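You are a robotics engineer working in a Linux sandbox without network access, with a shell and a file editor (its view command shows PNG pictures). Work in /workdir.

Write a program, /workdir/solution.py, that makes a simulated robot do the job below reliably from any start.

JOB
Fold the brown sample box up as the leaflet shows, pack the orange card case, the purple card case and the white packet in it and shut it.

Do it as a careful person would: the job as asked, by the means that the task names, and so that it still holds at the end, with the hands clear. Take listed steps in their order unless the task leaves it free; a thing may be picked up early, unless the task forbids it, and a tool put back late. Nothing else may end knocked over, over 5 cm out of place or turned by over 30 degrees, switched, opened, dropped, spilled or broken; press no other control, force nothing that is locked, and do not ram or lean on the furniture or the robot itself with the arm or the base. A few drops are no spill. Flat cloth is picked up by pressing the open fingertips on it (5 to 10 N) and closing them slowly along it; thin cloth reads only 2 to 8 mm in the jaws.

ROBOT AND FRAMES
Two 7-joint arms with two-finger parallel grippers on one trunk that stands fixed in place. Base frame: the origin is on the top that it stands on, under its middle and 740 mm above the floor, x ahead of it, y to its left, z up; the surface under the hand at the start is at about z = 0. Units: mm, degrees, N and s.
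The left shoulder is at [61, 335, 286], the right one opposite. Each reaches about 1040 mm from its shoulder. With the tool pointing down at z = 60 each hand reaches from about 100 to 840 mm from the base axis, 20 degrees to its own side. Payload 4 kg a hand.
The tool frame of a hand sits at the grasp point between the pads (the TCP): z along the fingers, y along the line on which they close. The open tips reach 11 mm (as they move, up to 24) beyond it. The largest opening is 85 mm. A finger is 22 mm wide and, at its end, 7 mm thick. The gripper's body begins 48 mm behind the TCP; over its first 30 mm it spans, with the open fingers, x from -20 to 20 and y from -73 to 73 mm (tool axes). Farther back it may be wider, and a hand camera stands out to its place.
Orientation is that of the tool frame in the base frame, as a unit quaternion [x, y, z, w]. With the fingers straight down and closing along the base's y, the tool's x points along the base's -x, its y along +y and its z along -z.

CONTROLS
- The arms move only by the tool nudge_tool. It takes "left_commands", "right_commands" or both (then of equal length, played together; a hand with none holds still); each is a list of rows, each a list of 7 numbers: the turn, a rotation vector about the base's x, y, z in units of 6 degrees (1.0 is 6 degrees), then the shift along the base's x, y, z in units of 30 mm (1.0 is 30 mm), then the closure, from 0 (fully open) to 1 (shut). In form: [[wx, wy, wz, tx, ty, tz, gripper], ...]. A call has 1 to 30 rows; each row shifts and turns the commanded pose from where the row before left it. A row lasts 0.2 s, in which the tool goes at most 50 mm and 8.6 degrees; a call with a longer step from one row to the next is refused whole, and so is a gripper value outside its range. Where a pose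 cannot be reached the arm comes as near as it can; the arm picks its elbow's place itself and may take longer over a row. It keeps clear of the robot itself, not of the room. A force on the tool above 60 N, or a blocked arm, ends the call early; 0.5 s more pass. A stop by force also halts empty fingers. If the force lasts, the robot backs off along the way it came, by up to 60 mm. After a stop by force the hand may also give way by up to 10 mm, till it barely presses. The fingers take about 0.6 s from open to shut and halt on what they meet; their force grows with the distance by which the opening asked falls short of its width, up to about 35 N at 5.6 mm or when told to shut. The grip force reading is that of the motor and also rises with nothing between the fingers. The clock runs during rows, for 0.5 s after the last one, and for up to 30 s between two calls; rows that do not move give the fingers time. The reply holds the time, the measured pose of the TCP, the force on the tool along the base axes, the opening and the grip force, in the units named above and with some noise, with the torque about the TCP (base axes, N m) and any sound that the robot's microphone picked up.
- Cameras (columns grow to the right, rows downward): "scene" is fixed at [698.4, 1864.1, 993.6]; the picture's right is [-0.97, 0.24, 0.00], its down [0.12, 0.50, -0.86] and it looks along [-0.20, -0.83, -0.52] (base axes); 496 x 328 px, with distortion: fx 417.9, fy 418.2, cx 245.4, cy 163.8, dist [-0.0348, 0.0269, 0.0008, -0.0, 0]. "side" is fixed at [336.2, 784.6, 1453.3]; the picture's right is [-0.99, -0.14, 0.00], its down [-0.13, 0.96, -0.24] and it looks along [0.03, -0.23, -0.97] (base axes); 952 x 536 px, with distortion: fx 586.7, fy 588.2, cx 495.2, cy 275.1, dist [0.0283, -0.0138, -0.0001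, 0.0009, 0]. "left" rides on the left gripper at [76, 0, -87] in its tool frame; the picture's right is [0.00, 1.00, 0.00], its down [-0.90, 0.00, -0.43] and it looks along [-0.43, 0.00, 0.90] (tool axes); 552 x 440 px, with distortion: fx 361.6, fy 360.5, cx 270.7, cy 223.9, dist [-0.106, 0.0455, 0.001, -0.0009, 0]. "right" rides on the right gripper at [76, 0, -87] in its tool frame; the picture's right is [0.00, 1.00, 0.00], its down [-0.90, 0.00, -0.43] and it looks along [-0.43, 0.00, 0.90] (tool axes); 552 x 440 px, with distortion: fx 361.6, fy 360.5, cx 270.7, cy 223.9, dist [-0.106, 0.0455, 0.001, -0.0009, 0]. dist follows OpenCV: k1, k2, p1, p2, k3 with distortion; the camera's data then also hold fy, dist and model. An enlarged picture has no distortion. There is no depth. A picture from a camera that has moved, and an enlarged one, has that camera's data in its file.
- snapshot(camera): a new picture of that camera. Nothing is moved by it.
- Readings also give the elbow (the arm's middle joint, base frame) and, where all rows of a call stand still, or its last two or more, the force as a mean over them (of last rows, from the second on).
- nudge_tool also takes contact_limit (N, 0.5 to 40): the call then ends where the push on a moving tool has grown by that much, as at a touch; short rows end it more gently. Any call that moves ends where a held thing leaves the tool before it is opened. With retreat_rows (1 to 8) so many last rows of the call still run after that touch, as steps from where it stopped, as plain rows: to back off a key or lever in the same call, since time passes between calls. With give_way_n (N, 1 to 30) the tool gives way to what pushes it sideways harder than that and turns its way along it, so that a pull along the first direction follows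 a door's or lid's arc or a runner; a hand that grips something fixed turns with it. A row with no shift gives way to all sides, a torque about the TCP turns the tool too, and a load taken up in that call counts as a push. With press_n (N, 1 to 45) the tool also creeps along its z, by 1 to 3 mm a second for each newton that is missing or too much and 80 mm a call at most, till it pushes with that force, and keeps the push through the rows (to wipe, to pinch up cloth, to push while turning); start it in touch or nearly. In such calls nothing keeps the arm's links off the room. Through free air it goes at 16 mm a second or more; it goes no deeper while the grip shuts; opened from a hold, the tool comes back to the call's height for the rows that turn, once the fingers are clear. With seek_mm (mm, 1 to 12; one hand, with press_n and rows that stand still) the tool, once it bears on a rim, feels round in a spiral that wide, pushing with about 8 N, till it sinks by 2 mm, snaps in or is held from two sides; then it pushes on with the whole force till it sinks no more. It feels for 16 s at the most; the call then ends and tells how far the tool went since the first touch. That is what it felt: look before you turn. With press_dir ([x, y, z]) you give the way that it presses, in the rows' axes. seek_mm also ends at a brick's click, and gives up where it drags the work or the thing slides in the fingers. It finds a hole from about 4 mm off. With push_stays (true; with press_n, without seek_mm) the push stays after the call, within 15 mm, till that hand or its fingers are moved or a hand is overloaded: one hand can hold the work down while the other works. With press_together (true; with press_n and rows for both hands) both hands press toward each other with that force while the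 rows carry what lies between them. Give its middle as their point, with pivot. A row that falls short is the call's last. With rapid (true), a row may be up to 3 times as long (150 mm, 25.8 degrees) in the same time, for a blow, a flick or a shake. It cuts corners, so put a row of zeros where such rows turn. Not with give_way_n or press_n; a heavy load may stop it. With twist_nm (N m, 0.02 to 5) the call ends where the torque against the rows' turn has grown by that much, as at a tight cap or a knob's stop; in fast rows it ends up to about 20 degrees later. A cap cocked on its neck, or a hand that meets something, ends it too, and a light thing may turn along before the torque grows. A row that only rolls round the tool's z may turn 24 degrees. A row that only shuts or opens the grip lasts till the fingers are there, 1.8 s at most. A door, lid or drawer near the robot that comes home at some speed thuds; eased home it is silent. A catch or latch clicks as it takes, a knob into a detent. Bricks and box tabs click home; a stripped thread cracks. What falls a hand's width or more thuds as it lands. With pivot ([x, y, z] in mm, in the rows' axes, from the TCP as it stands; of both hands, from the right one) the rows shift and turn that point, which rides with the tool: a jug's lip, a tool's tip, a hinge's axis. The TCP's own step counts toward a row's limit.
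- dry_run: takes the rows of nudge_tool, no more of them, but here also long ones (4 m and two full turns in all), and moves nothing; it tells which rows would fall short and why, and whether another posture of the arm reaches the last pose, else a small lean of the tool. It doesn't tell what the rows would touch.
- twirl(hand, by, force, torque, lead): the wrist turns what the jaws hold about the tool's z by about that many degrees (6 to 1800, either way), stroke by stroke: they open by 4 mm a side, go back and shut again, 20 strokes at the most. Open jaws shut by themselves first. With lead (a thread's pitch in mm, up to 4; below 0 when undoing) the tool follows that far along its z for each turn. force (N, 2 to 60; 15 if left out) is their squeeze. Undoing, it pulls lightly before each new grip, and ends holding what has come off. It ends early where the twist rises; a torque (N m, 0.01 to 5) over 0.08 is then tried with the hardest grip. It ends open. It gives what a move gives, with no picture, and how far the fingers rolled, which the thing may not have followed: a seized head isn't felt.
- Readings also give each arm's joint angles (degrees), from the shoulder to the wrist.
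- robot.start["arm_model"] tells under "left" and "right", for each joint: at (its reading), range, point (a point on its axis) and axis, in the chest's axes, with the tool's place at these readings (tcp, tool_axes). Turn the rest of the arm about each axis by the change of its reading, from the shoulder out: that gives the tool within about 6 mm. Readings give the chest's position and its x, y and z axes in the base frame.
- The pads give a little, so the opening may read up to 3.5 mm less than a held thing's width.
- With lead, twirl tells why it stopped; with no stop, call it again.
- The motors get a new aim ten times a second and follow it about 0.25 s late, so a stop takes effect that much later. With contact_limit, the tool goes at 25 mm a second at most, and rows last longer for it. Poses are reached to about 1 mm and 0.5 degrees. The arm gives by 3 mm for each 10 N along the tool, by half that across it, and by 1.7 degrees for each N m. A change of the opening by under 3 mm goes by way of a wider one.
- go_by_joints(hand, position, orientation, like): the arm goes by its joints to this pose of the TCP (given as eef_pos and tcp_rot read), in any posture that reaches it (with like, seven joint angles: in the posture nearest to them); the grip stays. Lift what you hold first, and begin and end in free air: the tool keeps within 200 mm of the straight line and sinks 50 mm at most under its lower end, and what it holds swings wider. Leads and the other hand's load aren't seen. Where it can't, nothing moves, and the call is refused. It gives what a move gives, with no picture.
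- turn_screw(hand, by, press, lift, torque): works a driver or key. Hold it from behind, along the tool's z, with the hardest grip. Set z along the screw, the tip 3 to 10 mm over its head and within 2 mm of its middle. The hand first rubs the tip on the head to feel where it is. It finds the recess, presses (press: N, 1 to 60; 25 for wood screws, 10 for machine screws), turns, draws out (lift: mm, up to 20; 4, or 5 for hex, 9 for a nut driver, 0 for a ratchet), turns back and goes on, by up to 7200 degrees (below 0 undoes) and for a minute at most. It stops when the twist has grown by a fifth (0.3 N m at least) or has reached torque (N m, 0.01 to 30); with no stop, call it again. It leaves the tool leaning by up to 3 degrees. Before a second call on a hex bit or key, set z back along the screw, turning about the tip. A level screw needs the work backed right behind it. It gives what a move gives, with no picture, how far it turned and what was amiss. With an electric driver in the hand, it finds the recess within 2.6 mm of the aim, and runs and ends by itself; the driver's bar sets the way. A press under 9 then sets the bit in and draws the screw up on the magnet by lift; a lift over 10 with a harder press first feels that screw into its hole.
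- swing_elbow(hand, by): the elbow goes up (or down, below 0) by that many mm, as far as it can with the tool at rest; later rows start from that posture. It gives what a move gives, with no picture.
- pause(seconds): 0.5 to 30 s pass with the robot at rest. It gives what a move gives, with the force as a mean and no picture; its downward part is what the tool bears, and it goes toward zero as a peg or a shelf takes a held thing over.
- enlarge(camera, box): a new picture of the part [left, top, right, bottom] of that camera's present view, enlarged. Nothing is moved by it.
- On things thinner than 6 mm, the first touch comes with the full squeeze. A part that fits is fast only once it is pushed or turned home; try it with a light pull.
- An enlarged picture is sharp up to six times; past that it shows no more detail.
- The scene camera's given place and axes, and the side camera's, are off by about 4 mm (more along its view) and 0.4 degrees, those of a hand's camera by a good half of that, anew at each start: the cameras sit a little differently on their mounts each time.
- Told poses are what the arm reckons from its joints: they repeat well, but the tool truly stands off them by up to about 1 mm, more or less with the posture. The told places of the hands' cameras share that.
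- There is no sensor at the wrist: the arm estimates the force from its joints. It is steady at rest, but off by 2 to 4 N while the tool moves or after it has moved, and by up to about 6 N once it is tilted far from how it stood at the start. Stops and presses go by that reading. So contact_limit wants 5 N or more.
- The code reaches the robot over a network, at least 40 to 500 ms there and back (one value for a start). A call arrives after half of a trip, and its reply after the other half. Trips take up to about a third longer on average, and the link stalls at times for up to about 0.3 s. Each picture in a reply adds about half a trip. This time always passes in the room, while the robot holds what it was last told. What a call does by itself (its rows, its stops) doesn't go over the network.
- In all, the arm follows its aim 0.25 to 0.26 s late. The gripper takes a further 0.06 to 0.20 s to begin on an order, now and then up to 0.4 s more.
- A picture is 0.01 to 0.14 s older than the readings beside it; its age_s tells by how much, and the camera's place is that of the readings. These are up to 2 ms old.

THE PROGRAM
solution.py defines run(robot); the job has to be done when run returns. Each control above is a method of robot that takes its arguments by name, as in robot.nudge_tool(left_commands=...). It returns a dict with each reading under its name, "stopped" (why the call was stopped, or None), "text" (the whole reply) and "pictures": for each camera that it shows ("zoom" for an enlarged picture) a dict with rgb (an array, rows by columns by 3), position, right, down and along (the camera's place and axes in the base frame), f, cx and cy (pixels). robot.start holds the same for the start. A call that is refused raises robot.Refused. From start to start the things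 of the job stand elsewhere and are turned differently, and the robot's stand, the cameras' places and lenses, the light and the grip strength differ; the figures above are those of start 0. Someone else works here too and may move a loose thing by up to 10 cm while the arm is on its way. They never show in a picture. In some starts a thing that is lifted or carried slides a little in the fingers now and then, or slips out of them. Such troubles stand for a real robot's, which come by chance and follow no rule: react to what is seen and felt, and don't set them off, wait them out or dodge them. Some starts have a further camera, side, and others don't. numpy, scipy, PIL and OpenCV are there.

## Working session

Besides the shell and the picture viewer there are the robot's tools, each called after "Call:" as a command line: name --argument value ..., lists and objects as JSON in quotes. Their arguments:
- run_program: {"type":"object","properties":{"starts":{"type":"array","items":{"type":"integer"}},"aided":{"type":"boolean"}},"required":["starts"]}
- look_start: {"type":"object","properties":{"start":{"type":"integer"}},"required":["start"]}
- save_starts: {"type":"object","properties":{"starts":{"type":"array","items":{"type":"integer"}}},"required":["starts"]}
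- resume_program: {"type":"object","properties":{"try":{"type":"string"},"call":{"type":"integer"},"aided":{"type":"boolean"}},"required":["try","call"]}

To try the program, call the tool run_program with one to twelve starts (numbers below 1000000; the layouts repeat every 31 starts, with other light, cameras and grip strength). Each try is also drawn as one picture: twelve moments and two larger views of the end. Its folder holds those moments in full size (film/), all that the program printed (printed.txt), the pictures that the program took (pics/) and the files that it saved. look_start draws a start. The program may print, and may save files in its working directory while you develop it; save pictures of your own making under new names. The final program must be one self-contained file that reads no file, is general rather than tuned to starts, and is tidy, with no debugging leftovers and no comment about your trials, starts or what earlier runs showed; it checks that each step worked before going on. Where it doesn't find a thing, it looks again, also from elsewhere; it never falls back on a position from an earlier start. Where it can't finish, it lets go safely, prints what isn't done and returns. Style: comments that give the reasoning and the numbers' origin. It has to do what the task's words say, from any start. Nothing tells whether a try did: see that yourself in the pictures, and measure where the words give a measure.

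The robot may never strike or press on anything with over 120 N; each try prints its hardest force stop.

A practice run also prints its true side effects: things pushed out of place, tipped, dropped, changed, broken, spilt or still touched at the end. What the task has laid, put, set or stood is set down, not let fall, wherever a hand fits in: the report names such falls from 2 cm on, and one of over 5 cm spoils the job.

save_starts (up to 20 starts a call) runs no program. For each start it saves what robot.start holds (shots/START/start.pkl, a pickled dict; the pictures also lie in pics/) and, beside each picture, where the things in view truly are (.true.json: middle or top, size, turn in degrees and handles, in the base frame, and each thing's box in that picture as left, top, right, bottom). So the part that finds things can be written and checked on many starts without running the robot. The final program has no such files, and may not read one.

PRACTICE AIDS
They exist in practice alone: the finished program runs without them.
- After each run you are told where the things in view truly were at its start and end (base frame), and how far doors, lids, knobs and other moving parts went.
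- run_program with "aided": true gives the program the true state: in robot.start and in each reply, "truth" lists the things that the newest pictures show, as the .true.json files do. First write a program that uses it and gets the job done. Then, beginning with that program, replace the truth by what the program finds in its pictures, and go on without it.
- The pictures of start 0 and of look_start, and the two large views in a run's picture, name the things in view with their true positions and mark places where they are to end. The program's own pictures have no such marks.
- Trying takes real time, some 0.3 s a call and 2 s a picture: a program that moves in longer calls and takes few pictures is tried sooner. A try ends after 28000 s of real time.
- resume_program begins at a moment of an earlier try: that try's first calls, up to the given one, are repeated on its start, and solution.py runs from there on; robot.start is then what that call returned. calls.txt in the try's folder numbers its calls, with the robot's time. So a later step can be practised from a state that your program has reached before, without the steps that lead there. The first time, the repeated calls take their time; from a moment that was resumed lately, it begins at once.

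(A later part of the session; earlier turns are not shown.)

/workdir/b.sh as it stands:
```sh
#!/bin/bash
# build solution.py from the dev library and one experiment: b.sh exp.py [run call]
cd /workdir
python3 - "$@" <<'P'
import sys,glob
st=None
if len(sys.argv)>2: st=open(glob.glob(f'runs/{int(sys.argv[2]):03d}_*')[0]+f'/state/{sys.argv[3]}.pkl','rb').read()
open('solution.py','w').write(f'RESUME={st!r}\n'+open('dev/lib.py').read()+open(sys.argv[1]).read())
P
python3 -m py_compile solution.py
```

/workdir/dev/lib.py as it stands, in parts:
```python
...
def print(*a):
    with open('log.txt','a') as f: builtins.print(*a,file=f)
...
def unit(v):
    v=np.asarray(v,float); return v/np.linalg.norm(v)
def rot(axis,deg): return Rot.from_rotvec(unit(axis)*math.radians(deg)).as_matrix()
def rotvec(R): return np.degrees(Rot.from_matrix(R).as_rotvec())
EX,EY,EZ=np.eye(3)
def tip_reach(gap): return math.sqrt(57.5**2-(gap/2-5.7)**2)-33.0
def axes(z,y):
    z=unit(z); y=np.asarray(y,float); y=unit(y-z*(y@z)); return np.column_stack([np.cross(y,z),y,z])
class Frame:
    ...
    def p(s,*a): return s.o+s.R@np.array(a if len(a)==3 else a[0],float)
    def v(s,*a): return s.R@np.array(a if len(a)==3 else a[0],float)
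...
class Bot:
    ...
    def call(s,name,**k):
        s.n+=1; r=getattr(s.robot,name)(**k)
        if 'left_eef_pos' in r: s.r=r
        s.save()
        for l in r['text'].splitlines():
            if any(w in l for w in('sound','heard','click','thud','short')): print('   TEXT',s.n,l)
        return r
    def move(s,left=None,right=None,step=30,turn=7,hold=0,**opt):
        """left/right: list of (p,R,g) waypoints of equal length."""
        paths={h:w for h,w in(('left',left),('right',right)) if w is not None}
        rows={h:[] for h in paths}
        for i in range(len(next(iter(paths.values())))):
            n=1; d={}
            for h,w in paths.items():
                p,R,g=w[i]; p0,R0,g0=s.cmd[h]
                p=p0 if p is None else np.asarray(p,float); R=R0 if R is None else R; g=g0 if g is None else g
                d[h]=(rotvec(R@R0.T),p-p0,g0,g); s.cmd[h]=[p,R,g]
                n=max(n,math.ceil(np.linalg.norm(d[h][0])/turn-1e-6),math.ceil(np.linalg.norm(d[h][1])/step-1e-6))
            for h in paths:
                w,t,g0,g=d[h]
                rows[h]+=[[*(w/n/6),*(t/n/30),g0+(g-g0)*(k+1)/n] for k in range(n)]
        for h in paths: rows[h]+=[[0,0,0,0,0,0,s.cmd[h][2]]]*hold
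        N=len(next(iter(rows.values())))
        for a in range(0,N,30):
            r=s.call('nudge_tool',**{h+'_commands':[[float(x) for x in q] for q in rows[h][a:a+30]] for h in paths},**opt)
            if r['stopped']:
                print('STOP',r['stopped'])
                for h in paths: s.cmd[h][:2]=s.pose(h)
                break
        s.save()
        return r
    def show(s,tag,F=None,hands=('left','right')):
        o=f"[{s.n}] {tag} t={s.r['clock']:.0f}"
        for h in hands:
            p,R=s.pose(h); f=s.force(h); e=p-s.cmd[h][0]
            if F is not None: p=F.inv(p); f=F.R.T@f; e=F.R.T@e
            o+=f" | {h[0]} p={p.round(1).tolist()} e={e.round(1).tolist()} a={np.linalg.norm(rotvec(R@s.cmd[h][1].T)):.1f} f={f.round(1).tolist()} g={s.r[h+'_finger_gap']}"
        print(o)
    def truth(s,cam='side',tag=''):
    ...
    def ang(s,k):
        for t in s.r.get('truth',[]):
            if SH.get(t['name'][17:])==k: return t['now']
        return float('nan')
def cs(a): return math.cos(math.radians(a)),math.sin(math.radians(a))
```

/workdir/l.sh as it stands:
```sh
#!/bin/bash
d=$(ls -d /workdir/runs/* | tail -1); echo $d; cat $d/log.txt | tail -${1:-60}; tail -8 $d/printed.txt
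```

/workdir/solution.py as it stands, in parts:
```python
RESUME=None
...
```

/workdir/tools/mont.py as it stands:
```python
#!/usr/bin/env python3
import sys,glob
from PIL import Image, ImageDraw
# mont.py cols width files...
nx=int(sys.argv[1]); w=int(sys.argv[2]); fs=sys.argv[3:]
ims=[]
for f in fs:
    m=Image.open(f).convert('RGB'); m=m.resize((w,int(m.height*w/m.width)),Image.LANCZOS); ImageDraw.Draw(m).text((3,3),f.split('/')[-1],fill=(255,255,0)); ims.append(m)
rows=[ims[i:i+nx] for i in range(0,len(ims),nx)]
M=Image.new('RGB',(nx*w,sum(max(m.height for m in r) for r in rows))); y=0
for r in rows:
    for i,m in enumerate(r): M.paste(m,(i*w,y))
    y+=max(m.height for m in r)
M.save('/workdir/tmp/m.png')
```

Call:
run_program --starts '[24]' --aided true

```text
start 24: the program ran to its end; ended at 80 s after 28 calls; force stops 0; side effects: samples is still touched; picture: runs/011_start24/film.png
truly, at the start (base frame, mm): brown sample box middle [283.0, 50.0, 2.0], turned 157.0 degrees; orange card case middle [385.0, -416.0, 9.0], turned -66.0 degrees; brown sample box inside top [282.0, 49.0, 3.0], turned 157.0 degrees; purple card case middle [445.0, -213.0, 9.0], turned 43.0 degrees; white packet middle [183.0, -417.0, 10.0], turned -108.0 degrees; brown sample box left front ear middle [453.0, 84.0, 2.0], turned to -0.0 degrees (shut 90.0, open 0.0); brown sample box left side middle [416.0, -6.0, 2.0], turned to 0.0 degrees (shut 90.0, open 0.0); brown sample box left back ear middle [379.0, -92.0, 2.0], turned to 0.0 degrees (shut 90.0, open 0.0); brown sample box front wall middle [319.0, 137.0, 2.0], turned to -0.0 degrees (shut 90.0, open 0.0); brown sample box wall top middle [329.0, 161.0, 2.0], turned to -0.0 degrees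 (shut 90.0, open 0.0); brown sample box inner wall middle [339.0, 184.0, 2.0], turned to -0.0 degrees (shut 90.0, open 0.0); brown sample box left lid wing middle [334.0, -173.0, 2.0], turned to 0.0 degrees (shut 90.0, open 0.0); brown sample box back wall middle [246.0, -37.0, 2.0], turned to -0.0 degrees (shut 90.0, open 0.0)
truly, at the end (base frame, mm): brown sample box middle [283.0, 50.0, 2.0], turned 157.0 degrees; orange card case middle [385.0, -416.0, 9.0], turned -66.0 degrees; brown sample box inside top [282.0, 48.0, 3.0], turned 157.0 degrees; purple card case middle [445.0, -213.0, 9.0], turned 43.0 degrees; white packet middle [183.0, -417.0, 10.0], turned -108.0 degrees; brown sample box left side middle [399.0, 1.0, 24.0], turned to 78.3 degrees (shut 90.0, open 0.0); brown sample box right side middle [150.0, 106.0, 2.0], turned to 0.1 degrees (shut 90.0, open 0.0); brown sample box front wall middle [319.0, 137.0, 2.0], turned to 0.0 degrees (shut 90.0, open 0.0); brown sample box left back ear middle [363.0, -85.0, 23.0], turned to -1.1 degrees (shut 90.0, open 0.0); brown sample box left front ear middle [437.0, 90.0, 23.0], turned to -1.0 degrees (shut 90.0, open 0.0); brown sample box wall top middle [329.0, 161.0, 2.0], turned to -0.0 degrees (shut 90.0, open 0.0); brown sample box back wall middle [246.0, -37.0, 2.0], turned to 0.1 degrees (shut 90.0, open 0.0); brown sample box inner wall middle [339.0, 184.0, 2.0], turned to -0.0 degrees (shut 90.0, open 0.0); brown sample box right back ear middle [114.0, 19.0, 2.0], turned to 0.1 degrees (shut 90.0, open 0.0); brown sample box left lid wing middle [334.0, -174.0, 2.0], turned to -0.0 degrees (shut 90.0, open 0.0); brown sample box lid middle [212.0, -119.0, 2.0], turned to -0.1 degrees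 (shut 90.0, open 0.0)
truly, parts that move: brown sample box left front ear turns from 90 (shut) to 0 (open) degrees: -0 at the start, -10.8 to -0 on the way, -1 at the end; brown sample box left side turns from 90 (shut) to 0 (open) degrees: 0 at the start, 0 to 139.9 on the way, 78.3 at the end; brown sample box left back ear turns from 90 (shut) to 0 (open) degrees: 0 at the start, -10.8 to 0 on the way, -1.1 at the end; brown sample box front wall turns from 90 (shut) to 0 (open) degrees: -0 at the start, -0 to -0 on the way, 0 at the end; brown sample box wall top turns from 90 (shut) to 0 (open) degrees: -0 at the start, -0 to -0 on the way, -0 at the end; brown sample box inner wall turns from 90 (shut) to 0 (open) degrees: -0 at the start, -0 to -0 on the way, -0 at the end; brown sample box left lid wing turns from 90 (shut) to 0 (open) degrees: 0 at the start, 0 to 0 on the way, -0 at the end; brown sample box back wall turns from 90 (shut) to 0 (open) degrees: -0 at the start, -0 to 0.1 on the way, 0.1 at the end
```

```bash
cd /workdir; ./l.sh
```

```text
/workdir/runs/011_start24
[4] truth : box [283.0, 50.0, 2.0] y157.0 t0 LS=0 RS=0 LFE=0 RFE=0 LBE=0 RBE=0 FW=0 WT=-0 IW=-0 BW=0 LW=-0
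[5] pre t=12 | l p=[60.6, -20.2, 26.1] e=[0.6, -0.2, 11.1] a=0.2 f=[2.9, -1.2, 27.9] g=0.0 | r p=[-170.8, 0.5, 24.5] e=[-9.4, 0.5, 0.9] a=1.0 f=[-13.9, -0.5, -0.1] g=0.0
[6] 15 14.3 t=13 | r p=[-169.2, 0.6, 34.9] e=[-8.7, 0.6, 0.9] a=0.9 f=[-13.1, -0.9, -2.3] g=0.0
[7] 30 28.5 t=14 | r p=[-165.0, 0.7, 45.0] e=[-7.6, 0.7, 1.4] a=0.8 f=[-11.7, 0.0, 0.1] g=0.0
[8] 45 42.8 t=15 | r p=[-158.7, 0.7, 54.3] e=[-6.5, 0.7, 2.4] a=0.8 f=[-10.4, -0.2, 2.4] g=0.0
rel 16.4
[11] 60 58.3 t=21 | r p=[-158.2, 0.3, 52.6] e=[-6.7, 0.3, 4.2] a=0.5 f=[-8.4, 0.7, 5.6] g=0.0
[12] rel 27.8 t=23 | r p=[-175.4, -0.0, 43.5] e=[0.6, -0.0, 0.1] a=0.2 f=[0.1, -0.3, 0.1] g=0.0
[13] 75 81.2 t=26 | r p=[-142.2, 0.0, 53.8] e=[-1.6, 0.0, 0.9] a=0.1 f=[-2.8, 0.2, 1.1] g=0.0
[14] rel 40.5 t=29 | r p=[-175.3, -0.0, 44.0] e=[0.7, -0.0, 0.6] a=0.2 f=[0.9, -0.9, -1.3] g=0.0
[15] 90 96.1 t=31 | r p=[-130.7, 0.3, 55.0] e=[-1.7, 0.3, 0.6] a=0.2 f=[-4.2, -2.3, -2.3] g=0.0
[16] 10s 96.5 t=42 | r p=[-130.5, 0.5, 55.1] e=[-1.5, 0.5, 0.7] a=0.2 f=[-4.1, -2.1, -1.9] g=0.0
[17] rel 56.0 t=43 | r p=[-175.4, 0.1, 43.3] e=[0.6, 0.1, -0.1] a=0.2 f=[0.1, -0.9, 0.6] g=0.0
[18] 105 109.1 t=46 | r p=[-121.2, 0.4, 55.4] e=[-0.2, 0.4, 0.6] a=0.2 f=[-3.7, -1.9, -2.2] g=0.0
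[19] rel 60.0 t=48 | r p=[-175.6, 0.2, 43.4] e=[0.4, 0.2, -0.0] a=0.2 f=[-0.2, -1.0, 0.1] g=0.0
[20] 10s 60.0 t=59 | r p=[-175.6, 0.1, 43.5] e=[0.4, 0.1, 0.1] a=0.2 f=[-0.4, -1.3, -0.1] g=0.0
[21] 120 120.6 t=62 | r p=[-113.9, -0.2, 52.4] e=[-0.4, -0.2, 0.7] a=0.1 f=[-4.3, 0.0, 0.0] g=0.0
[22] rel 65.7 t=65 | r p=[-175.6, 0.0, 43.7] e=[0.4, 0.0, 0.3] a=0.2 f=[-0.5, -0.3, 0.0] g=0.0
[23] 135 132.4 t=69 | r p=[-107.6, 0.1, 48.1] e=[-0.5, 0.1, 1.3] a=0.2 f=[-3.4, -2.0, 1.9] g=0.0
[24] rel 72.4 t=72 | r p=[-175.5, -0.5, 43.4] e=[0.5, -0.5, -0.0] a=0.2 f=[0.6, -1.8, -0.8] g=0.0
[25] 150 139.9 t=76 | r p=[-104.1, -0.2, 44.8] e=[-1.9, -0.2, 4.4] a=0.1 f=[-4.3, 1.0, 8.8] g=0.0
[26] rel 78.3 t=79 | r p=[-176.1, -0.3, 43.7] e=[-0.1, -0.3, 0.3] a=0.2 f=[-0.5, -2.1, 0.6] g=0.0
[27] truth : box [283.0, 50.0, 2.0] y157.0 t0 LS=78 RS=0 LFE=-1 RFE=0 LBE=-1 RBE=0 FW=0 WT=-0 IW=-0 BW=0 LW=-0
```

```bash
cd /workdir; cat > dev/e5.py <<'E'
def run(robot):
    b=Bot(robot); F=Frame(283.0,49.8,157.0)
    R=axes(-EZ,F.v(1,0,0))
    def P(x,z): return (F.p(x,0,z)-R@np.array([0,6.0,23.4]),R,None)
    t0=time.time()
    def go(a,hold):
        way=[P(-121.5-35*cs(q)[0]-1.5*cs(q)[1],35*cs(q)[1]+1.5-1.5*cs(q)[0]) for q in range(70,a+1,10)]
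        b.move(right=way,hold=3); b.show(f"{a} {b.ang('LS')} ears {b.ang('LFE')} {b.ang('LBE')}",F,['right'])
        if hold: b.call('pause',seconds=hold); b.show(f"{hold}s {b.ang('LS')}",F,['right'])
        b.move(right=way[::-2]+[P(-160,30)],hold=2); b.show(f"rel {b.ang('LS')} ears {b.ang('LFE')} {b.ang('LBE')}",F,['right'])
    go(130,0); go(130,10); go(130,30); go(150,0); go(160,0); go(170,0)
    b.call('pause',seconds=30); b.show(f"30s {b.ang('LS')}",F,['right'])
    print('real',time.time()-t0)
    b.truth()
E
./b.sh dev/e5.py 11 26
```

```text
(no output)
```

Call:
resume_program --try "runs/011_start24" --call 26 --aided true

```text
start 24: the program ran to its end; ended at 183 s after 16 calls; force stops 0; side effects: samples is still touched; picture: runs/012_start24/film.png
truly, at the start (base frame, mm): brown sample box middle [283.0, 50.0, 2.0], turned 157.0 degrees; orange card case middle [385.0, -416.0, 9.0], turned -66.0 degrees; brown sample box inside top [282.0, 49.0, 3.0], turned 157.0 degrees; purple card case middle [445.0, -213.0, 9.0], turned 43.0 degrees; white packet middle [183.0, -417.0, 10.0], turned -108.0 degrees; brown sample box left front ear middle [453.0, 84.0, 2.0], turned to -0.0 degrees (shut 90.0, open 0.0); brown sample box left side middle [416.0, -6.0, 2.0], turned to 0.0 degrees (shut 90.0, open 0.0); brown sample box left back ear middle [379.0, -92.0, 2.0], turned to 0.0 degrees (shut 90.0, open 0.0); brown sample box front wall middle [319.0, 137.0, 2.0], turned to -0.0 degrees (shut 90.0, open 0.0); brown sample box wall top middle [329.0, 161.0, 2.0], turned to -0.0 degrees (shut 90.0, open 0.0); brown sample box inner wall middle [339.0, 184.0, 2.0], turned to -0.0 degrees (shut 90.0, open 0.0);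 brown sample box left lid wing middle [334.0, -173.0, 2.0], turned to 0.0 degrees (shut 90.0, open 0.0); brown sample box back wall middle [246.0, -37.0, 2.0], turned to -0.0 degrees (shut 90.0, open 0.0)
truly, at the end (base frame, mm): brown sample box middle [283.0, 50.0, 2.0], turned 157.0 degrees; orange card case middle [385.0, -416.0, 9.0], turned -66.0 degrees; brown sample box inside top [282.0, 48.0, 3.0], turned 157.0 degrees; purple card case middle [445.0, -213.0, 9.0], turned 43.0 degrees; white packet middle [183.0, -417.0, 10.0], turned -108.0 degrees; brown sample box left side middle [396.0, 2.0, 24.0], turned to 86.4 degrees (shut 90.0, open 0.0); brown sample box right side middle [150.0, 105.0, 2.0], turned to 0.1 degrees (shut 90.0, open 0.0); brown sample box front wall middle [319.0, 136.0, 2.0], turned to 0.0 degrees (shut 90.0, open 0.0); brown sample box left back ear middle [371.0, -86.0, 23.0], turned to -25.1 degrees (shut 90.0, open 0.0); brown sample box left front ear middle [444.0, 84.0, 23.0], turned to -25.1 degrees (shut 90.0, open 0.0); brown sample box right front ear middle [187.0, 194.0, 2.0], turned to 0.0 degrees (shut 90.0, open 0.0); brown sample box wall top middle [329.0, 160.0, 2.0], turned to -0.0 degrees (shut 90.0, open 0.0); brown sample box back wall middle [246.0, -37.0, 2.0], turned to 0.1 degrees (shut 90.0, open 0.0); brown sample box inner wall middle [339.0, 184.0, 2.0], turned to -0.0 degrees (shut 90.0, open 0.0); brown sample box right back ear middle [114.0, 19.0, 2.0], turned to 0.1 degrees (shut 90.0, open 0.0); brown sample box left lid wing middle [334.0, -174.0, 2.0], turned to -0.0 degrees (shut 90.0, open 0.0)
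truly, parts that move: brown sample box left front ear turns from 90 (shut) to 0 (open) degrees: -0 at the start, -40 to -0 on the way, -25.1 at the end; brown sample box left side turns from 90 (shut) to 0 (open) degrees: 0 at the start, 0 to 150.4 on the way, 86.4 at the end; brown sample box left back ear turns from 90 (shut) to 0 (open) degrees: 0 at the start, -40 to 0 on the way, -25.1 at the end; brown sample box front wall turns from 90 (shut) to 0 (open) degrees: -0 at the start, -0 to -0 on the way, 0 at the end; brown sample box wall top turns from 90 (shut) to 0 (open) degrees: -0 at the start, -0 to -0 on the way, -0 at the end; brown sample box inner wall turns from 90 (shut) to 0 (open) degrees: -0 at the start, -0 to -0 on the way, -0 at the end; brown sample box left lid wing turns from 90 (shut) to 0 (open) degrees: 0 at the start, 0 to 0 on the way, -0 at the end; brown sample box back wall turns from 90 (shut) to 0 (open) degrees: -0 at the start, -0 to 0.1 on the way, 0.1 at the end
```

```bash
cd /workdir; ./l.sh
```

```text
/workdir/runs/012_start24
[27] 130 129.6 ears -1.0 -1.1 t=82 | r p=[-105.9, -1.0, 53.0] e=[0.2, -1.0, 0.3] a=0.2 f=[-3.3, -1.1, 0.6] g=0.0
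[28] rel 78.3 ears -1.0 -1.1 t=84 | r p=[-165.5, -0.6, 53.6] e=[0.5, -0.6, 0.2] a=0.2 f=[0.1, -1.3, -0.4] g=0.0
[29] 130 129.4 ears -1.0 -1.0 t=87 | r p=[-106.0, -0.7, 53.3] e=[0.2, -0.7, 0.6] a=0.2 f=[-2.1, -1.5, 1.1] g=0.0
[30] 10s 129.4 t=98 | r p=[-106.0, -0.6, 53.3] e=[0.1, -0.6, 0.6] a=0.2 f=[-1.7, -1.6, 0.9] g=0.0
[31] rel 78.3 ears -1.0 -1.0 t=100 | r p=[-165.0, -0.6, 53.1] e=[1.0, -0.6, -0.3] a=0.2 f=[-0.1, -2.1, -0.4] g=0.0
[32] 130 129.5 ears -1.0 -1.0 t=102 | r p=[-105.9, -0.8, 53.2] e=[0.3, -0.8, 0.5] a=0.2 f=[-1.9, -2.0, 1.1] g=0.0
[33] 30s 129.3 t=133 | r p=[-106.0, -0.6, 53.2] e=[0.1, -0.6, 0.5] a=0.2 f=[-2.1, -1.3, 1.1] g=0.0
[34] rel 78.3 ears -1.0 -1.0 t=135 | r p=[-165.2, -0.4, 53.2] e=[0.8, -0.4, -0.2] a=0.2 f=[0.2, -0.8, 1.1] g=0.0
[35] 150 140.8 ears -12.7 -12.7 t=138 | r p=[-99.8, -1.1, 47.4] e=[-1.9, -1.1, 3.7] a=0.3 f=[-5.6, 0.8, 7.6] g=0.0
[36] rel 80.6 ears -0.4 -0.5 t=140 | r p=[-164.9, -0.8, 52.9] e=[1.1, -0.8, -0.5] a=0.2 f=[-0.1, -1.8, 0.2] g=0.0
[37] 160 145.0 ears -23.0 -22.9 t=143 | r p=[-97.5, -1.3, 45.2] e=[-2.4, -1.3, 6.9] a=0.3 f=[-5.5, 2.5, 12.9] g=0.0
[38] rel 83.1 ears -8.4 -8.3 t=146 | r p=[-165.0, -0.5, 53.2] e=[1.0, -0.5, -0.2] a=0.2 f=[-1.3, -1.1, 0.1] g=0.0
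[39] 170 150.4 ears -40.0 -40.0 t=149 | r p=[-95.5, -1.1, 42.3] e=[-2.2, -1.1, 9.8] a=0.3 f=[-4.0, 3.4, 16.6] g=0.0
[40] rel 86.4 ears -25.1 -25.1 t=152 | r p=[-164.2, -1.2, 53.8] e=[1.8, -1.2, 0.4] a=0.2 f=[-0.1, -1.0, -0.7] g=0.0
[41] 30s 86.4 t=182 | r p=[-164.2, -1.2, 54.0] e=[1.8, -1.2, 0.6] a=0.2 f=[-0.4, -1.1, -1.3] g=0.0
real 165.42227244377136
[42] truth : box [283.0, 50.0, 2.0] y157.0 t0 LS=86 RS=0 LFE=-25 RFE=0 LBE=-25 RBE=0 FW=0 WT=-0 IW=-0 BW=0 LW=-0
```

```bash
cd /workdir
cat > dev/e6.py <<'E'
def run(robot):
    b=Bot(robot); F=Frame(131,122,124)
    R=axes(-EZ,[0,1,0])
    p=F.p(-70,-30,0)
    b.move(left=[([300,500,300],None,None)],right=[(p+[0,0,250],R,0.3)])
    b.move(right=[(p+[0,0,30],R,0.3)],hold=2); b.truth()
    z=3+tip_reach(b.r['right_finger_gap'])-0.8
    b.move(right=[(p+[0,0,z-4],R,0.3)],step=5,hold=2); b.show('press',None,['right'])
    for i in range(1,4):
        b.move(right=[(p+[20*i,-20*i,z-4],R,0.3)],step=10,hold=0); b.show('drag',None,['right']); b.truth(None)
    b.move(right=[(p+[160,-160,z-4],R,0.3)],step=20,hold=0); b.show('drag',None,['right']); b.truth(None)
    b.move(right=[(p+[160,-160,z-4],rot(EZ,20)@R,0.3)],turn=3,hold=0); b.show('turn',None,['right']); b.truth(None)
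    b.move(right=[(p+[160,-260,z-4],rot(EZ,40)@R,0.3)],turn=2,hold=0); b.show('turn+drag',None,['right']); b.truth(None)
    b.truth()
E
./b.sh dev/e6.py
```

```text
(no output)
```

Call:
run_program --starts '[12]' --aided true

```text
start 12: the program ran to its end; ended at 20 s after 11 calls; force stops 0; side effects: none; picture: runs/013_start12/film.png
truly, at the start (base frame, mm): brown sample box middle [131.0, 122.0, 2.0], turned 124.0 degrees; orange card case middle [273.0, -137.0, 9.0], turned -88.0 degrees; brown sample box inside top [130.0, 121.0, 3.0], turned 124.0 degrees; purple card case middle [234.0, -395.0, 9.0], turned -13.0 degrees; white packet middle [32.0, -211.0, 10.0], turned -155.0 degrees; brown sample box left front ear middle [292.0, 56.0, 2.0], turned to -0.0 degrees (shut 90.0, open 0.0); brown sample box left side middle [212.0, 2.0, 2.0], turned to 0.0 degrees (shut 90.0, open 0.0); brown sample box inner wall middle [252.0, 203.0, 2.0], turned to -0.0 degrees (shut 90.0, open 0.0); brown sample box wall top middle [231.0, 189.0, 2.0], turned to -0.0 degrees (shut 90.0, open 0.0); brown sample box front wall middle [210.0, 175.0, 2.0], turned to -0.0 degrees (shut 90.0, open 0.0); brown sample box left back ear middle [134.0, -49.0, 2.0], turned to 0.0 degrees (shut 90.0, open 0.0)
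truly, at the end (base frame, mm): brown sample box middle [131.0, 122.0, 2.0], turned 124.0 degrees; orange card case middle [273.0, -137.0, 9.0], turned -88.0 degrees; brown sample box inside top [130.0, 121.0, 3.0], turned 124.0 degrees; purple card case middle [234.0, -395.0, 9.0], turned -13.0 degrees; white packet middle [32.0, -211.0, 10.0], turned -155.0 degrees; brown sample box inner wall middle [252.0, 203.0, 2.0], turned to -0.0 degrees (shut 90.0, open 0.0); brown sample box right front ear middle [132.0, 296.0, 2.0], turned to -0.0 degrees (shut 90.0, open 0.0); brown sample box wall top middle [231.0, 189.0, 2.0], turned to -0.0 degrees (shut 90.0, open 0.0); brown sample box left side middle [212.0, 2.0, 2.0], turned to 0.0 degrees (shut 90.0, open 0.0); brown sample box front wall middle [210.0, 175.0, 2.0], turned to -0.0 degrees (shut 90.0, open 0.0); brown sample box left front ear middle [292.0, 56.0, 2.0], turned to -0.0 degrees (shut 90.0, open 0.0); brown sample box left back ear middle [134.0, -49.0, 2.0], turned to 0.0 degrees (shut 90.0, open 0.0); brown sample box right side middle [51.0, 242.0, 2.0], turned to 0.0 degrees (shut 90.0, open 0.0); brown sample box left lid wing middle [51.0, -93.0, 2.0], turned to 0.0 degrees (shut 90.0, open 0.0)
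truly, parts that move: brown sample box left front ear turns from 90 (shut) to 0 (open) degrees: -0 at the start, -0 to -0 on the way, -0 at the end; brown sample box left side turns from 90 (shut) to 0 (open) degrees: 0 at the start, 0 to 0 on the way, 0 at the end; brown sample box inner wall turns from 90 (shut) to 0 (open) degrees: -0 at the start, -0 to -0 on the way, -0 at the end; brown sample box wall top turns from 90 (shut) to 0 (open) degrees: -0 at the start, -0 to -0 on the way, -0 at the end; brown sample box front wall turns from 90 (shut) to 0 (open) degrees: -0 at the start, -0 to -0 on the way, -0 at the end; brown sample box left back ear turns from 90 (shut) to 0 (open) degrees: 0 at the start, 0 to 0 on the way, 0 at the end; brown sample box left lid wing turns from 90 (shut) to 0 (open) degrees: 0 at the start, 0 to 0 on the way, 0 at the end; brown sample box back wall turns from 90 (shut) to 0 (open) degrees: -0 at the start, -0 to -0 on the way, -0 at the end
```

```bash
cd /workdir; ./l.sh
```

```text
/workdir/runs/013_start12
   TEXT 1 right hand out of reach, approached as far as the arm can: row 18 (row 18: the arm would meet the robot's body; short by 29.0 mm and 0.0 degrees)
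   TEXT 2 right hand out of reach, approached as far as the arm can: row 6 (row 6: the arm would meet the robot's body; short by 6.0 mm and 0.0 degrees)
[3] truth : box [131.0, 122.0, 2.0] y124.0 t0 LS=0 LFE=-0 RFE=-0 LBE=0 FW=-0 WT=-0 IW=-0 BW=-0 LID=-0 LW=0 FL=0
   TEXT 4 right hand out of reach, approached as far as the arm can: row 1 (row 1: the arm would meet the robot's body; short by 3.0 mm and 0.0 degrees)
[4] press t=10 | r p=[260.9, -48.0, 110.6] e=[65.9, -128.7, 93.1] a=0.4 f=[0.7, 0.1, 1.9] g=59.2
[5] drag t=11 | r p=[280.3, -67.5, 110.1] e=[65.3, -128.2, 92.6] a=0.4 f=[-0.2, -0.2, 1.9] g=59.2
[5] truth : box [131.0, 122.0, 2.0] y124.0 t0 LS=0 LFE=-0 RFE=-0 LBE=0 FW=-0 WT=-0 IW=-0 BW=-0 LID=-0 LW=0 FL=0
[6] drag t=12 | r p=[300.7, -87.8, 110.5] e=[65.7, -128.5, 93.0] a=0.1 f=[0.2, -0.4, 0.5] g=59.2
[6] truth : box [131.0, 122.0, 2.0] y124.0 t0 LS=0 LFE=-0 RFE=-0 LBE=0 FW=-0 WT=-0 IW=-0 BW=-0 LID=-0 LW=0 FL=0
[7] drag t=13 | r p=[320.5, -108.3, 110.7] e=[65.5, -129.0, 93.2] a=0.1 f=[-0.1, -0.9, 1.3] g=59.2
[7] truth : box [131.0, 122.0, 2.0] y124.0 t0 LS=0 LFE=-0 RFE=-0 LBE=0 FW=-0 WT=-0 IW=-0 BW=-0 LID=-0 LW=0 FL=0
[8] drag t=15 | r p=[421.0, -208.6, 110.2] e=[66.0, -129.3, 92.7] a=0.1 f=[1.0, -0.3, 1.6] g=59.2
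[8] truth : box [131.0, 122.0, 2.0] y124.0 t0 LS=0 RS=0 LFE=-0 RFE=-0 LBE=0 FW=-0 WT=-0 IW=-0 LW=0
[9] turn t=17 | r p=[420.6, -208.2, 109.7] e=[65.6, -128.9, 92.2] a=0.2 f=[0.8, -0.6, 1.1] g=59.2
[9] truth : box [131.0, 122.0, 2.0] y124.0 t0 LS=0 RS=0 LFE=-0 RFE=-0 LBE=0 FW=-0 WT=-0 IW=-0 LW=0
[10] turn+drag t=20 | r p=[420.4, -308.3, 109.9] e=[65.4, -129.0, 92.4] a=0.3 f=[0.7, -0.2, 0.8] g=59.2
[10] truth : box [131.0, 122.0, 2.0] y124.0 t0 LS=0 RS=0 LFE=-0 RFE=-0 LBE=0 FW=-0 WT=-0 IW=-0 LW=0
[11] truth : box [131.0, 122.0, 2.0] y124.0 t0 LS=0 RS=0 LFE=-0 RFE=-0 LBE=0 FW=-0 WT=-0 IW=-0 LW=0
```

```bash
cd /workdir; cat >> dev/lib.py <<'E'
def dry(b,h,way,step=1e9,turn=1e9):
    rows=[]; p0,R0,g=b.cmd[h]
    for p,R,n in way:
        p=np.asarray(p,float); w=rotvec(R@R0.T); t=p-p0
        rows+=[[float(x) for x in (*(w/n/6),*(t/n/30),g)]]*n; p0,R0=p,R
    return b.robot.dry_run(**{h+'_commands':rows})
E
cat > dev/e7.py <<'E'
def run(robot):
    b=Bot(robot)
    R=axes(-EZ,[0,1,0])
    b.move(left=[([300,700,300],None,1)],right=[([400,-200,300],None,1)])
    t=time.time()
    r=dry(b,'right',[([400,0,30],R,1),([0,0,30],R,20)]); print(r.keys()); print(r['text']); print(time.time()-t)
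    def short(r):
        return [l for l in r['text'].splitlines() if 'row' in l][:2]
    for yaw in (0,90,-90,170):
        Ry=rot(EZ,yaw)@R
        for z in (30,250):
            print('mast',yaw,z,short(dry(b,'right',[([400,0,z],Ry,1),([0,0,z],Ry,20)])))
        print('leftbase',yaw,short(dry(b,'right',[([300,100,30],Ry,1),([60,330,30],Ry,20)])))
        print('ownbase',yaw,short(dry(b,'right',[([460,-330,30],Ry,1),([60,-330,30],Ry,20)])))
        print('far',yaw,short(dry(b,'right',[([660,-330,30],Ry,1),([860,-330,30],Ry,20)])))
E
./b.sh dev/e7.py
```

```text
(no output)
```

Call:
run_program --starts '[12]'

```text
start 12: the program ran to its end; ended at 8 s after 22 calls; force stops 0; side effects: none; picture: runs/014_start12/film.png
truly, at the start (base frame, mm): brown sample box middle [131.0, 122.0, 2.0], turned 124.0 degrees; orange card case middle [273.0, -137.0, 9.0], turned -88.0 degrees; brown sample box inside top [130.0, 121.0, 3.0], turned 124.0 degrees; purple card case middle [234.0, -395.0, 9.0], turned -13.0 degrees; white packet middle [32.0, -211.0, 10.0], turned -155.0 degrees; brown sample box left front ear middle [292.0, 56.0, 2.0], turned to -0.0 degrees (shut 90.0, open 0.0); brown sample box left side middle [212.0, 2.0, 2.0], turned to 0.0 degrees (shut 90.0, open 0.0); brown sample box inner wall middle [252.0, 203.0, 2.0], turned to -0.0 degrees (shut 90.0, open 0.0); brown sample box wall top middle [231.0, 189.0, 2.0], turned to -0.0 degrees (shut 90.0, open 0.0); brown sample box front wall middle [210.0, 175.0, 2.0], turned to -0.0 degrees (shut 90.0, open 0.0); brown sample box left back ear middle [134.0, -49.0, 2.0], turned to 0.0 degrees (shut 90.0, open 0.0)
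truly, at the end (base frame, mm): brown sample box middle [131.0, 122.0, 2.0], turned 124.0 degrees; orange card case middle [273.0, -137.0, 9.0], turned -88.0 degrees; brown sample box inside top [130.0, 121.0, 3.0], turned 124.0 degrees; purple card case middle [234.0, -395.0, 9.0], turned -13.0 degrees; white packet middle [32.0, -211.0, 10.0], turned -155.0 degrees; brown sample box left side middle [212.0, 2.0, 2.0], turned to 0.0 degrees (shut 90.0, open 0.0); brown sample box left front ear middle [292.0, 56.0, 2.0], turned to -0.0 degrees (shut 90.0, open 0.0); brown sample box left back ear middle [134.0, -49.0, 2.0], turned to 0.0 degrees (shut 90.0, open 0.0)
truly, parts that move: brown sample box left front ear turns from 90 (shut) to 0 (open) degrees: -0 at the start, -0 to -0 on the way, -0 at the end; brown sample box left side turns from 90 (shut) to 0 (open) degrees: 0 at the start, 0 to 0 on the way, 0 at the end; brown sample box inner wall turns from 90 (shut) to 0 (open) degrees: -0 at the start, -0 to -0 on the way, -0 at the end; brown sample box wall top turns from 90 (shut) to 0 (open) degrees: -0 at the start, -0 to -0 on the way, -0 at the end; brown sample box front wall turns from 90 (shut) to 0 (open) degrees: -0 at the start, -0 to -0 on the way, -0 at the end; brown sample box left back ear turns from 90 (shut) to 0 (open) degrees: 0 at the start, 0 to 0 on the way, 0 at the end
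```

```bash
cd /workdir; ./l.sh | cut -c1-600
```

```text
/workdir/runs/014_start12
   TEXT 1 left hand out of reach, approached as far as the arm can: row 24 (row 24: joint 6, 7 at its end (1 is at the shoulder); short by 11.0 mm and 0.0 degrees)
dict_keys(['stopped', 'text', 'right hand would fall short', 'pictures'])
right hand would fall short: row 9, 10, 11, 12, 13, 14, 15, 16, 17, 18, 19, 20, 21 (row 9: the arm would meet the robot's body; short by 6.0 mm and 0.0 degrees; no clear posture reaches the last pose from here)
1.047109603881836
mast 0 30 ["right hand would fall short: row 9, 10, 11, 12, 13, 14, 15, 16, 17, 18, 19, 20, 21 (row 9: the arm would meet the robot's body; short by 6.0 mm and 0.0 degrees; no clear posture reaches the last pose from here)"]
mast 0 250 ["right hand would fall short: row 8, 9, 10, 11, 12, 13, 14, 15, 16, 17, 18, 19, 20, 21 (row 8: the arm would meet the robot's body; short by 16.0 mm and 0.0 degrees; no clear posture reaches the last pose from here; it does with the tool turned by [-30.0, 0.0, 0.0] degrees about the base axes)"]
leftbase 0 ['right hand would fall short: row 1, 2, 3, 4, 5, 6, 7, 8, 9, 10, 11, 12, 13, 14, 15, 16, 17, 18, 19, 20, 21 (row 1: joint 6, 7 at its end (1 is at the shoulder); short by 45.0 mm and 1.0 degrees; no clear posture reaches the last pose from here)']
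ownbase 0 ['right hand would fall short: row 10, 11, 12, 13, 14, 15, 16, 17, 18, 19, 20, 21 (row 10: joint 4 at its end (1 is at the shoulder); short by 20.0 mm and 0.0 degrees; no clear posture reaches the last pose from here)']
far 0 ['right hand would fall short: row 15, 16, 17, 18, 19, 20, 21 (row 15: joint 7 at its end (1 is at the shoulder); short by 8.0 mm and 0.0 degrees; no clear posture reaches the last pose from here; it does with the tool turned by [0.0, -30.0, 0.0] degrees about the base axes)']
mast 90 30 ["right hand would fall short: row 17, 18, 19, 20, 21 (row 17: the arm would meet the robot's body; short by 15.0 mm and 0.0 degrees; no clear posture reaches the last pose from here)"]
mast 90 250 ["right hand would fall short: row 20, 21 (row 20: the arm would meet the robot's body; short by 9.0 mm and 0.0 degrees; no clear posture reaches the last pose from here)"]
leftbase 90 ['right hand would fall short: row 15, 16, 17, 18, 19, 20, 21 (row 15: the arm would meet the other arm; short by 8.0 mm and 0.0 degrees; no clear posture reaches the last pose from here)']
ownbase 90 ['right hand would fall short: row 10, 11, 12, 13, 14, 15, 16, 17, 18, 19, 20, 21 (row 10: joint 4 at its end (1 is at the shoulder); short by 19.0 mm and 0.0 degrees; no clear posture reaches the last pose from here)']
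far 90 ['right hand would fall short: row 15, 16, 17, 18, 19, 20, 21 (row 15: joint 4 at its end (1 is at the shoulder); short by 5.0 mm and 0.0 degrees; no clear posture reaches the last pose from here; it does with the tool turned by [0.0, -30.0, 0.0] degrees about the base axes)']
mast -90 30 ['right hand would fall short: row 1, 2, 3, 4, 5, 6, 7, 8, 9, 10, 11, 12, 13, 14, 15, 16, 17, 18, 19, 20, 21 (row 1: joint 6, 7 at its end (1 is at the shoulder); short by 199.0 mm and 53.0 degrees; no clear posture reaches the last pose from here)']
mast -90 250 ['right hand would fall short: row 1, 2, 3, 4, 5, 6, 7, 8, 9, 10, 11, 12, 13, 14, 15, 16, 17, 18, 19, 20, 21 (row 1: joint 6, 7 at its end (1 is at the shoulder); short by 132.0 mm and 57.0 degrees; no clear posture reaches the last pose from here)']
leftbase -90 ['right hand would fall short: row 1, 2, 3, 4, 5, 6, 7, 8, 9, 10, 11, 12, 13, 14, 15, 16, 17, 18, 19, 20, 21 (row 1: joint 6, 7 at its end (1 is at the shoulder); short by 266.0 mm and 57.0 degrees; no clear posture reaches the last pose from here)']
ownbase -90 ['right hand would fall short: row 1, 2, 3, 4, 5, 6, 9, 10, 11, 12, 13, 14, 15, 16, 17, 18, 19, 20, 21 (row 1: joint 6, 7 at its end (1 is at the shoulder); short by 74.0 mm and 22.0 degrees; no clear posture reaches the last pose from here)']
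far -90 ['right hand would fall short: row 1, 2, 3, 4, 5, 6, 7, 8, 9, 10, 11, 12, 13, 14, 15, 16, 17, 18, 19, 20, 21 (row 1: joint 6, 7 at its end (1 is at the shoulder); short by 181.0 mm and 42.0 degrees; no clear posture reaches the last pose from here; it does with the tool turned by [0.0, -30.0, 0.0] degrees about the base axes)']
mast 170 30 ["right hand would fall short: row 18, 19, 20, 21 (row 18: the arm would meet the robot's body; short by 11.0 mm and 0.0 degrees; no clear posture reaches the last pose from here)"]
mast 170 250 ["right hand would fall short: row 21 (row 21: the arm would meet the robot's body; short by 16.0 mm and 0.0 degrees; no clear posture reaches the last pose from here; it does with the tool turned by [-30.0, 5.0, 0.0] degrees about the base axes)"]
leftbase 170 ['right hand would fall short: row 15, 16, 17, 18, 19, 20, 21 (row 15: the arm would meet the other arm; short by 9.0 mm and 0.0 degrees; no clear posture reaches the last pose from here)']
ownbase 170 ['right hand would fall short: row 10, 11, 12, 13, 14, 15, 16, 17, 18, 19, 20, 21 (row 10: joint 4 at its end (1 is at the shoulder); short by 18.0 mm and 0.0 degrees; no clear posture reaches the last pose from here)']
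far 170 ['right hand would fall short: row 15, 16, 17, 18, 19, 20, 21 (row 15: joint 4 at its end (1 is at the shoulder); short by 5.0 mm and 0.0 degrees; no clear posture reaches the last pose from here; it does with the tool turned by [17.0, -25.0, 0.0] degrees about the base axes)']
```

```bash
cd /workdir; python3 - <<'E'
s=open('dev/lib.py').read()
s=s.replace("""            if r['stopped']:
                print('STOP',r['stopped'])""","""            if r['stopped'] or 'out of reach' in r['text']:
                print('STOP',r['stopped'])""")
s+='''
SHOULDER={'left':np.array([60.,330,286]),'right':np.array([60.,-330,286])}
def wrap(a): return (a+180)%360-180
def bearing(v): return math.degrees(math.atan2(v[1],v[0]))
def flat(a): return np.array([*cs(a),0.])
def upright(cam,lean=(0,0,0)):
    """tool down, camera toward bearing cam, top leaning by the horizontal vector lean (degrees)"""
    R=np.column_stack([flat(cam),np.cross(-EZ,flat(cam)),-EZ]); a=np.linalg.norm(lean)
    return R if a<1e-6 else rot(np.cross(EZ,lean),a)@R
def split(R):
    up=-R[:,2]; a=math.degrees(math.acos(np.clip(up[2],-1,1)))
    if a<1e-3: return bearing(R[:,0]),np.zeros(3)
    lean=unit([up[0],up[1],0])*a
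    return bearing((rot(np.cross(EZ,lean),-a)@R)[:,0]),lean
def polar(h,p,R):
    cam,lean=split(R); d=p-SHOULDER[h]; az=bearing(d)
    return np.array([math.hypot(d[0],d[1]),az,p[2],wrap(cam-az),lean[0],lean[1]])
def unpolar(h,q):
    p=SHOULDER[h]+q[0]*flat(q[1]); p[2]=q[2]
    return p,upright(q[1]+q[3],[q[4],q[5],0])
def travel(b,z=130,**goals):
    """up, across (polar about the shoulder) and down for the hands given as (p,R,g)"""
    ways={}; n=2
    Q={}
    for h,(p,R,g) in goals.items():
        q0,q1=polar(h,*b.cmd[h][:2]),polar(h,p,R); Q[h]=(q0,q1)
        n=max(n,math.ceil(np.linalg.norm((p-b.cmd[h][0])[:2])/40),math.ceil(abs(q1[1]+q1[3]-q0[1]-q0[3])/8))
    for h,(p,R,g) in goals.items():
        q0,q1=[q.copy() for q in Q[h]]; q0[2]=max(q0[2],z); q1[2]=max(q1[2],z)
        ways[h]=[(*unpolar(h,q0+(q1-q0)*t),g if t else None) for t in np.linspace(0,1,n+1)]+[(p,R,g)]
    return b.move(**ways,step=45,turn=8.4)
def joints(b):
    for h in('left','right'): print('   ',h,b.r[h+'_joint angles'],b.r[h+'_elbow'])
'''
open('dev/lib.py','w').write(s)
E
cat > dev/e6.py <<'E'
def run(robot):
    b=Bot(robot); F=Frame(131,122,124)
    R=upright(20)
    p=F.p(-70,-30,0)
    travel(b,left=(np.array([350,600,200.]),upright(30),1),right=(np.array([350,-100,150.]),R,0.3)); joints(b)
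    travel(b,right=(p+[0,0,40],R,0.3)); joints(b)
    b.truth()
    z=3+tip_reach(b.r['right_finger_gap'])-0.8
    b.move(right=[(p+[0,0,z-4],R,0.3)],step=5,hold=2); b.show('press',None,['right'])
    for i in range(1,4):
        b.move(right=[(p+[20*i,-20*i,z-4],R,0.3)],step=10,hold=0); b.show('drag',None,['right']); b.truth(None)
    b.move(right=[(p+[100,-100,z-4],R,0.3)],step=20,hold=0); b.show('drag',None,['right']); b.truth(None)
    b.move(right=[(p+[100,-100,z-4],rot(EZ,20)@R,0.3)],turn=3,hold=0); b.show('turn',None,['right']); b.truth(None)
    b.move(right=[(p+[160,-180,z-4],rot(EZ,40)@R,0.3)],turn=2,hold=0); b.show('turn+drag',None,['right']); b.truth(None)
    joints(b)
    b.truth()
    # look at the right hand with the left camera from two sides
    pr=np.array([420,-60,150.])
    for cam in (0,90):
        Rl=axes(unit([0,-1,-0.0]),[1,0,0])
        if Rl[2,0]<0: Rl=axes(unit([0,-1,0]),[-1,0,0])
        Rl=rot(EX,25.5)@Rl
        if cam==0: travel(b,left=(np.array([420,330,230.]),upright(-90),0))
        b.move(left=[(np.array([420,260,270.]),Rl,0)],right=[(pr,upright(cam),1)]); joints(b)
        b.call('snapshot',camera='left'); b.show('look')
E
./b.sh dev/e6.py
```

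```text
(no output)
```

Call:
run_program --starts '[12]' --aided true

```text
start 12: the program ran to its end; ended at 30 s after 16 calls; force stops 0; side effects: none; picture: runs/015_start12/film.png
truly, at the start (base frame, mm): brown sample box middle [131.0, 122.0, 2.0], turned 124.0 degrees; orange card case middle [273.0, -137.0, 9.0], turned -88.0 degrees; brown sample box inside top [130.0, 121.0, 3.0], turned 124.0 degrees; purple card case middle [234.0, -395.0, 9.0], turned -13.0 degrees; white packet middle [32.0, -211.0, 10.0], turned -155.0 degrees; brown sample box left front ear middle [292.0, 56.0, 2.0], turned to -0.0 degrees (shut 90.0, open 0.0); brown sample box left side middle [212.0, 2.0, 2.0], turned to 0.0 degrees (shut 90.0, open 0.0); brown sample box inner wall middle [252.0, 203.0, 2.0], turned to -0.0 degrees (shut 90.0, open 0.0); brown sample box wall top middle [231.0, 189.0, 2.0], turned to -0.0 degrees (shut 90.0, open 0.0); brown sample box front wall middle [210.0, 175.0, 2.0], turned to -0.0 degrees (shut 90.0, open 0.0); brown sample box left back ear middle [134.0, -49.0, 2.0], turned to 0.0 degrees (shut 90.0, open 0.0)
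truly, at the end (base frame, mm): brown sample box middle [216.0, 46.0, 2.0], turned 118.0 degrees; orange card case middle [284.0, -152.0, 9.0], turned -73.0 degrees; brown sample box inside top [214.0, 46.0, 3.0], turned 118.0 degrees; purple card case middle [234.0, -395.0, 9.0], turned -13.0 degrees; white packet middle [33.0, -213.0, 10.0], turned -157.0 degrees; brown sample box left front ear middle [369.0, -34.0, 2.0], turned to 0.2 degrees (shut 90.0, open 0.0); brown sample box left side middle [284.0, -80.0, 2.0], turned to -0.1 degrees (shut 90.0, open 0.0); brown sample box wall top middle [321.0, 104.0, 2.0], turned to 0.0 degrees (shut 90.0, open 0.0); brown sample box inner wall middle [344.0, 116.0, 2.0], turned to 0.0 degrees (shut 90.0, open 0.0); brown sample box front wall middle [299.0, 91.0, 2.0], turned to 0.0 degrees (shut 90.0, open 0.0); brown sample box left back ear middle [202.0, -125.0, 2.0], turned to 0.3 degrees (shut 90.0, open 0.0); brown sample box back wall middle [133.0, 2.0, 2.0], turned to -0.1 degrees (shut 90.0, open 0.0); brown sample box right front ear middle [232.0, 219.0, 2.0], turned to 0.0 degrees (shut 90.0, open 0.0); brown sample box left lid wing middle [116.0, -160.0, 2.0], turned to 0.1 degrees (shut 90.0, open 0.0); brown sample box right side middle [147.0, 173.0, 2.0], turned to 0.2 degrees (shut 90.0, open 0.0); brown sample box lid middle [55.0, -41.0, 2.0], turned to 0.1 degrees (shut 90.0, open 0.0)
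truly, parts that move: brown sample box left front ear turns from 90 (shut) to 0 (open) degrees: -0 at the start, -0 to 0.2 on the way, 0.2 at the end; brown sample box left side turns from 90 (shut) to 0 (open) degrees: 0 at the start, -0.1 to 0.1 on the way, -0.1 at the end; brown sample box inner wall turns from 90 (shut) to 0 (open) degrees: -0 at the start, -0 to -0 on the way, 0 at the end; brown sample box wall top turns from 90 (shut) to 0 (open) degrees: -0 at the start, -0 to -0 on the way, 0 at the end; brown sample box front wall turns from 90 (shut) to 0 (open) degrees: -0 at the start, -0 to -0 on the way, 0 at the end; brown sample box left back ear turns from 90 (shut) to 0 (open) degrees: 0 at the start, 0 to 0.3 on the way, 0.3 at the end; brown sample box left lid wing turns from 90 (shut) to 0 (open) degrees: 0 at the start, 0 to 0.1 on the way, 0.1 at the end; brown sample box back wall turns from 90 (shut) to 0 (open) degrees: -0 at the start, -0.1 to -0 on the way, -0.1 at the end
```

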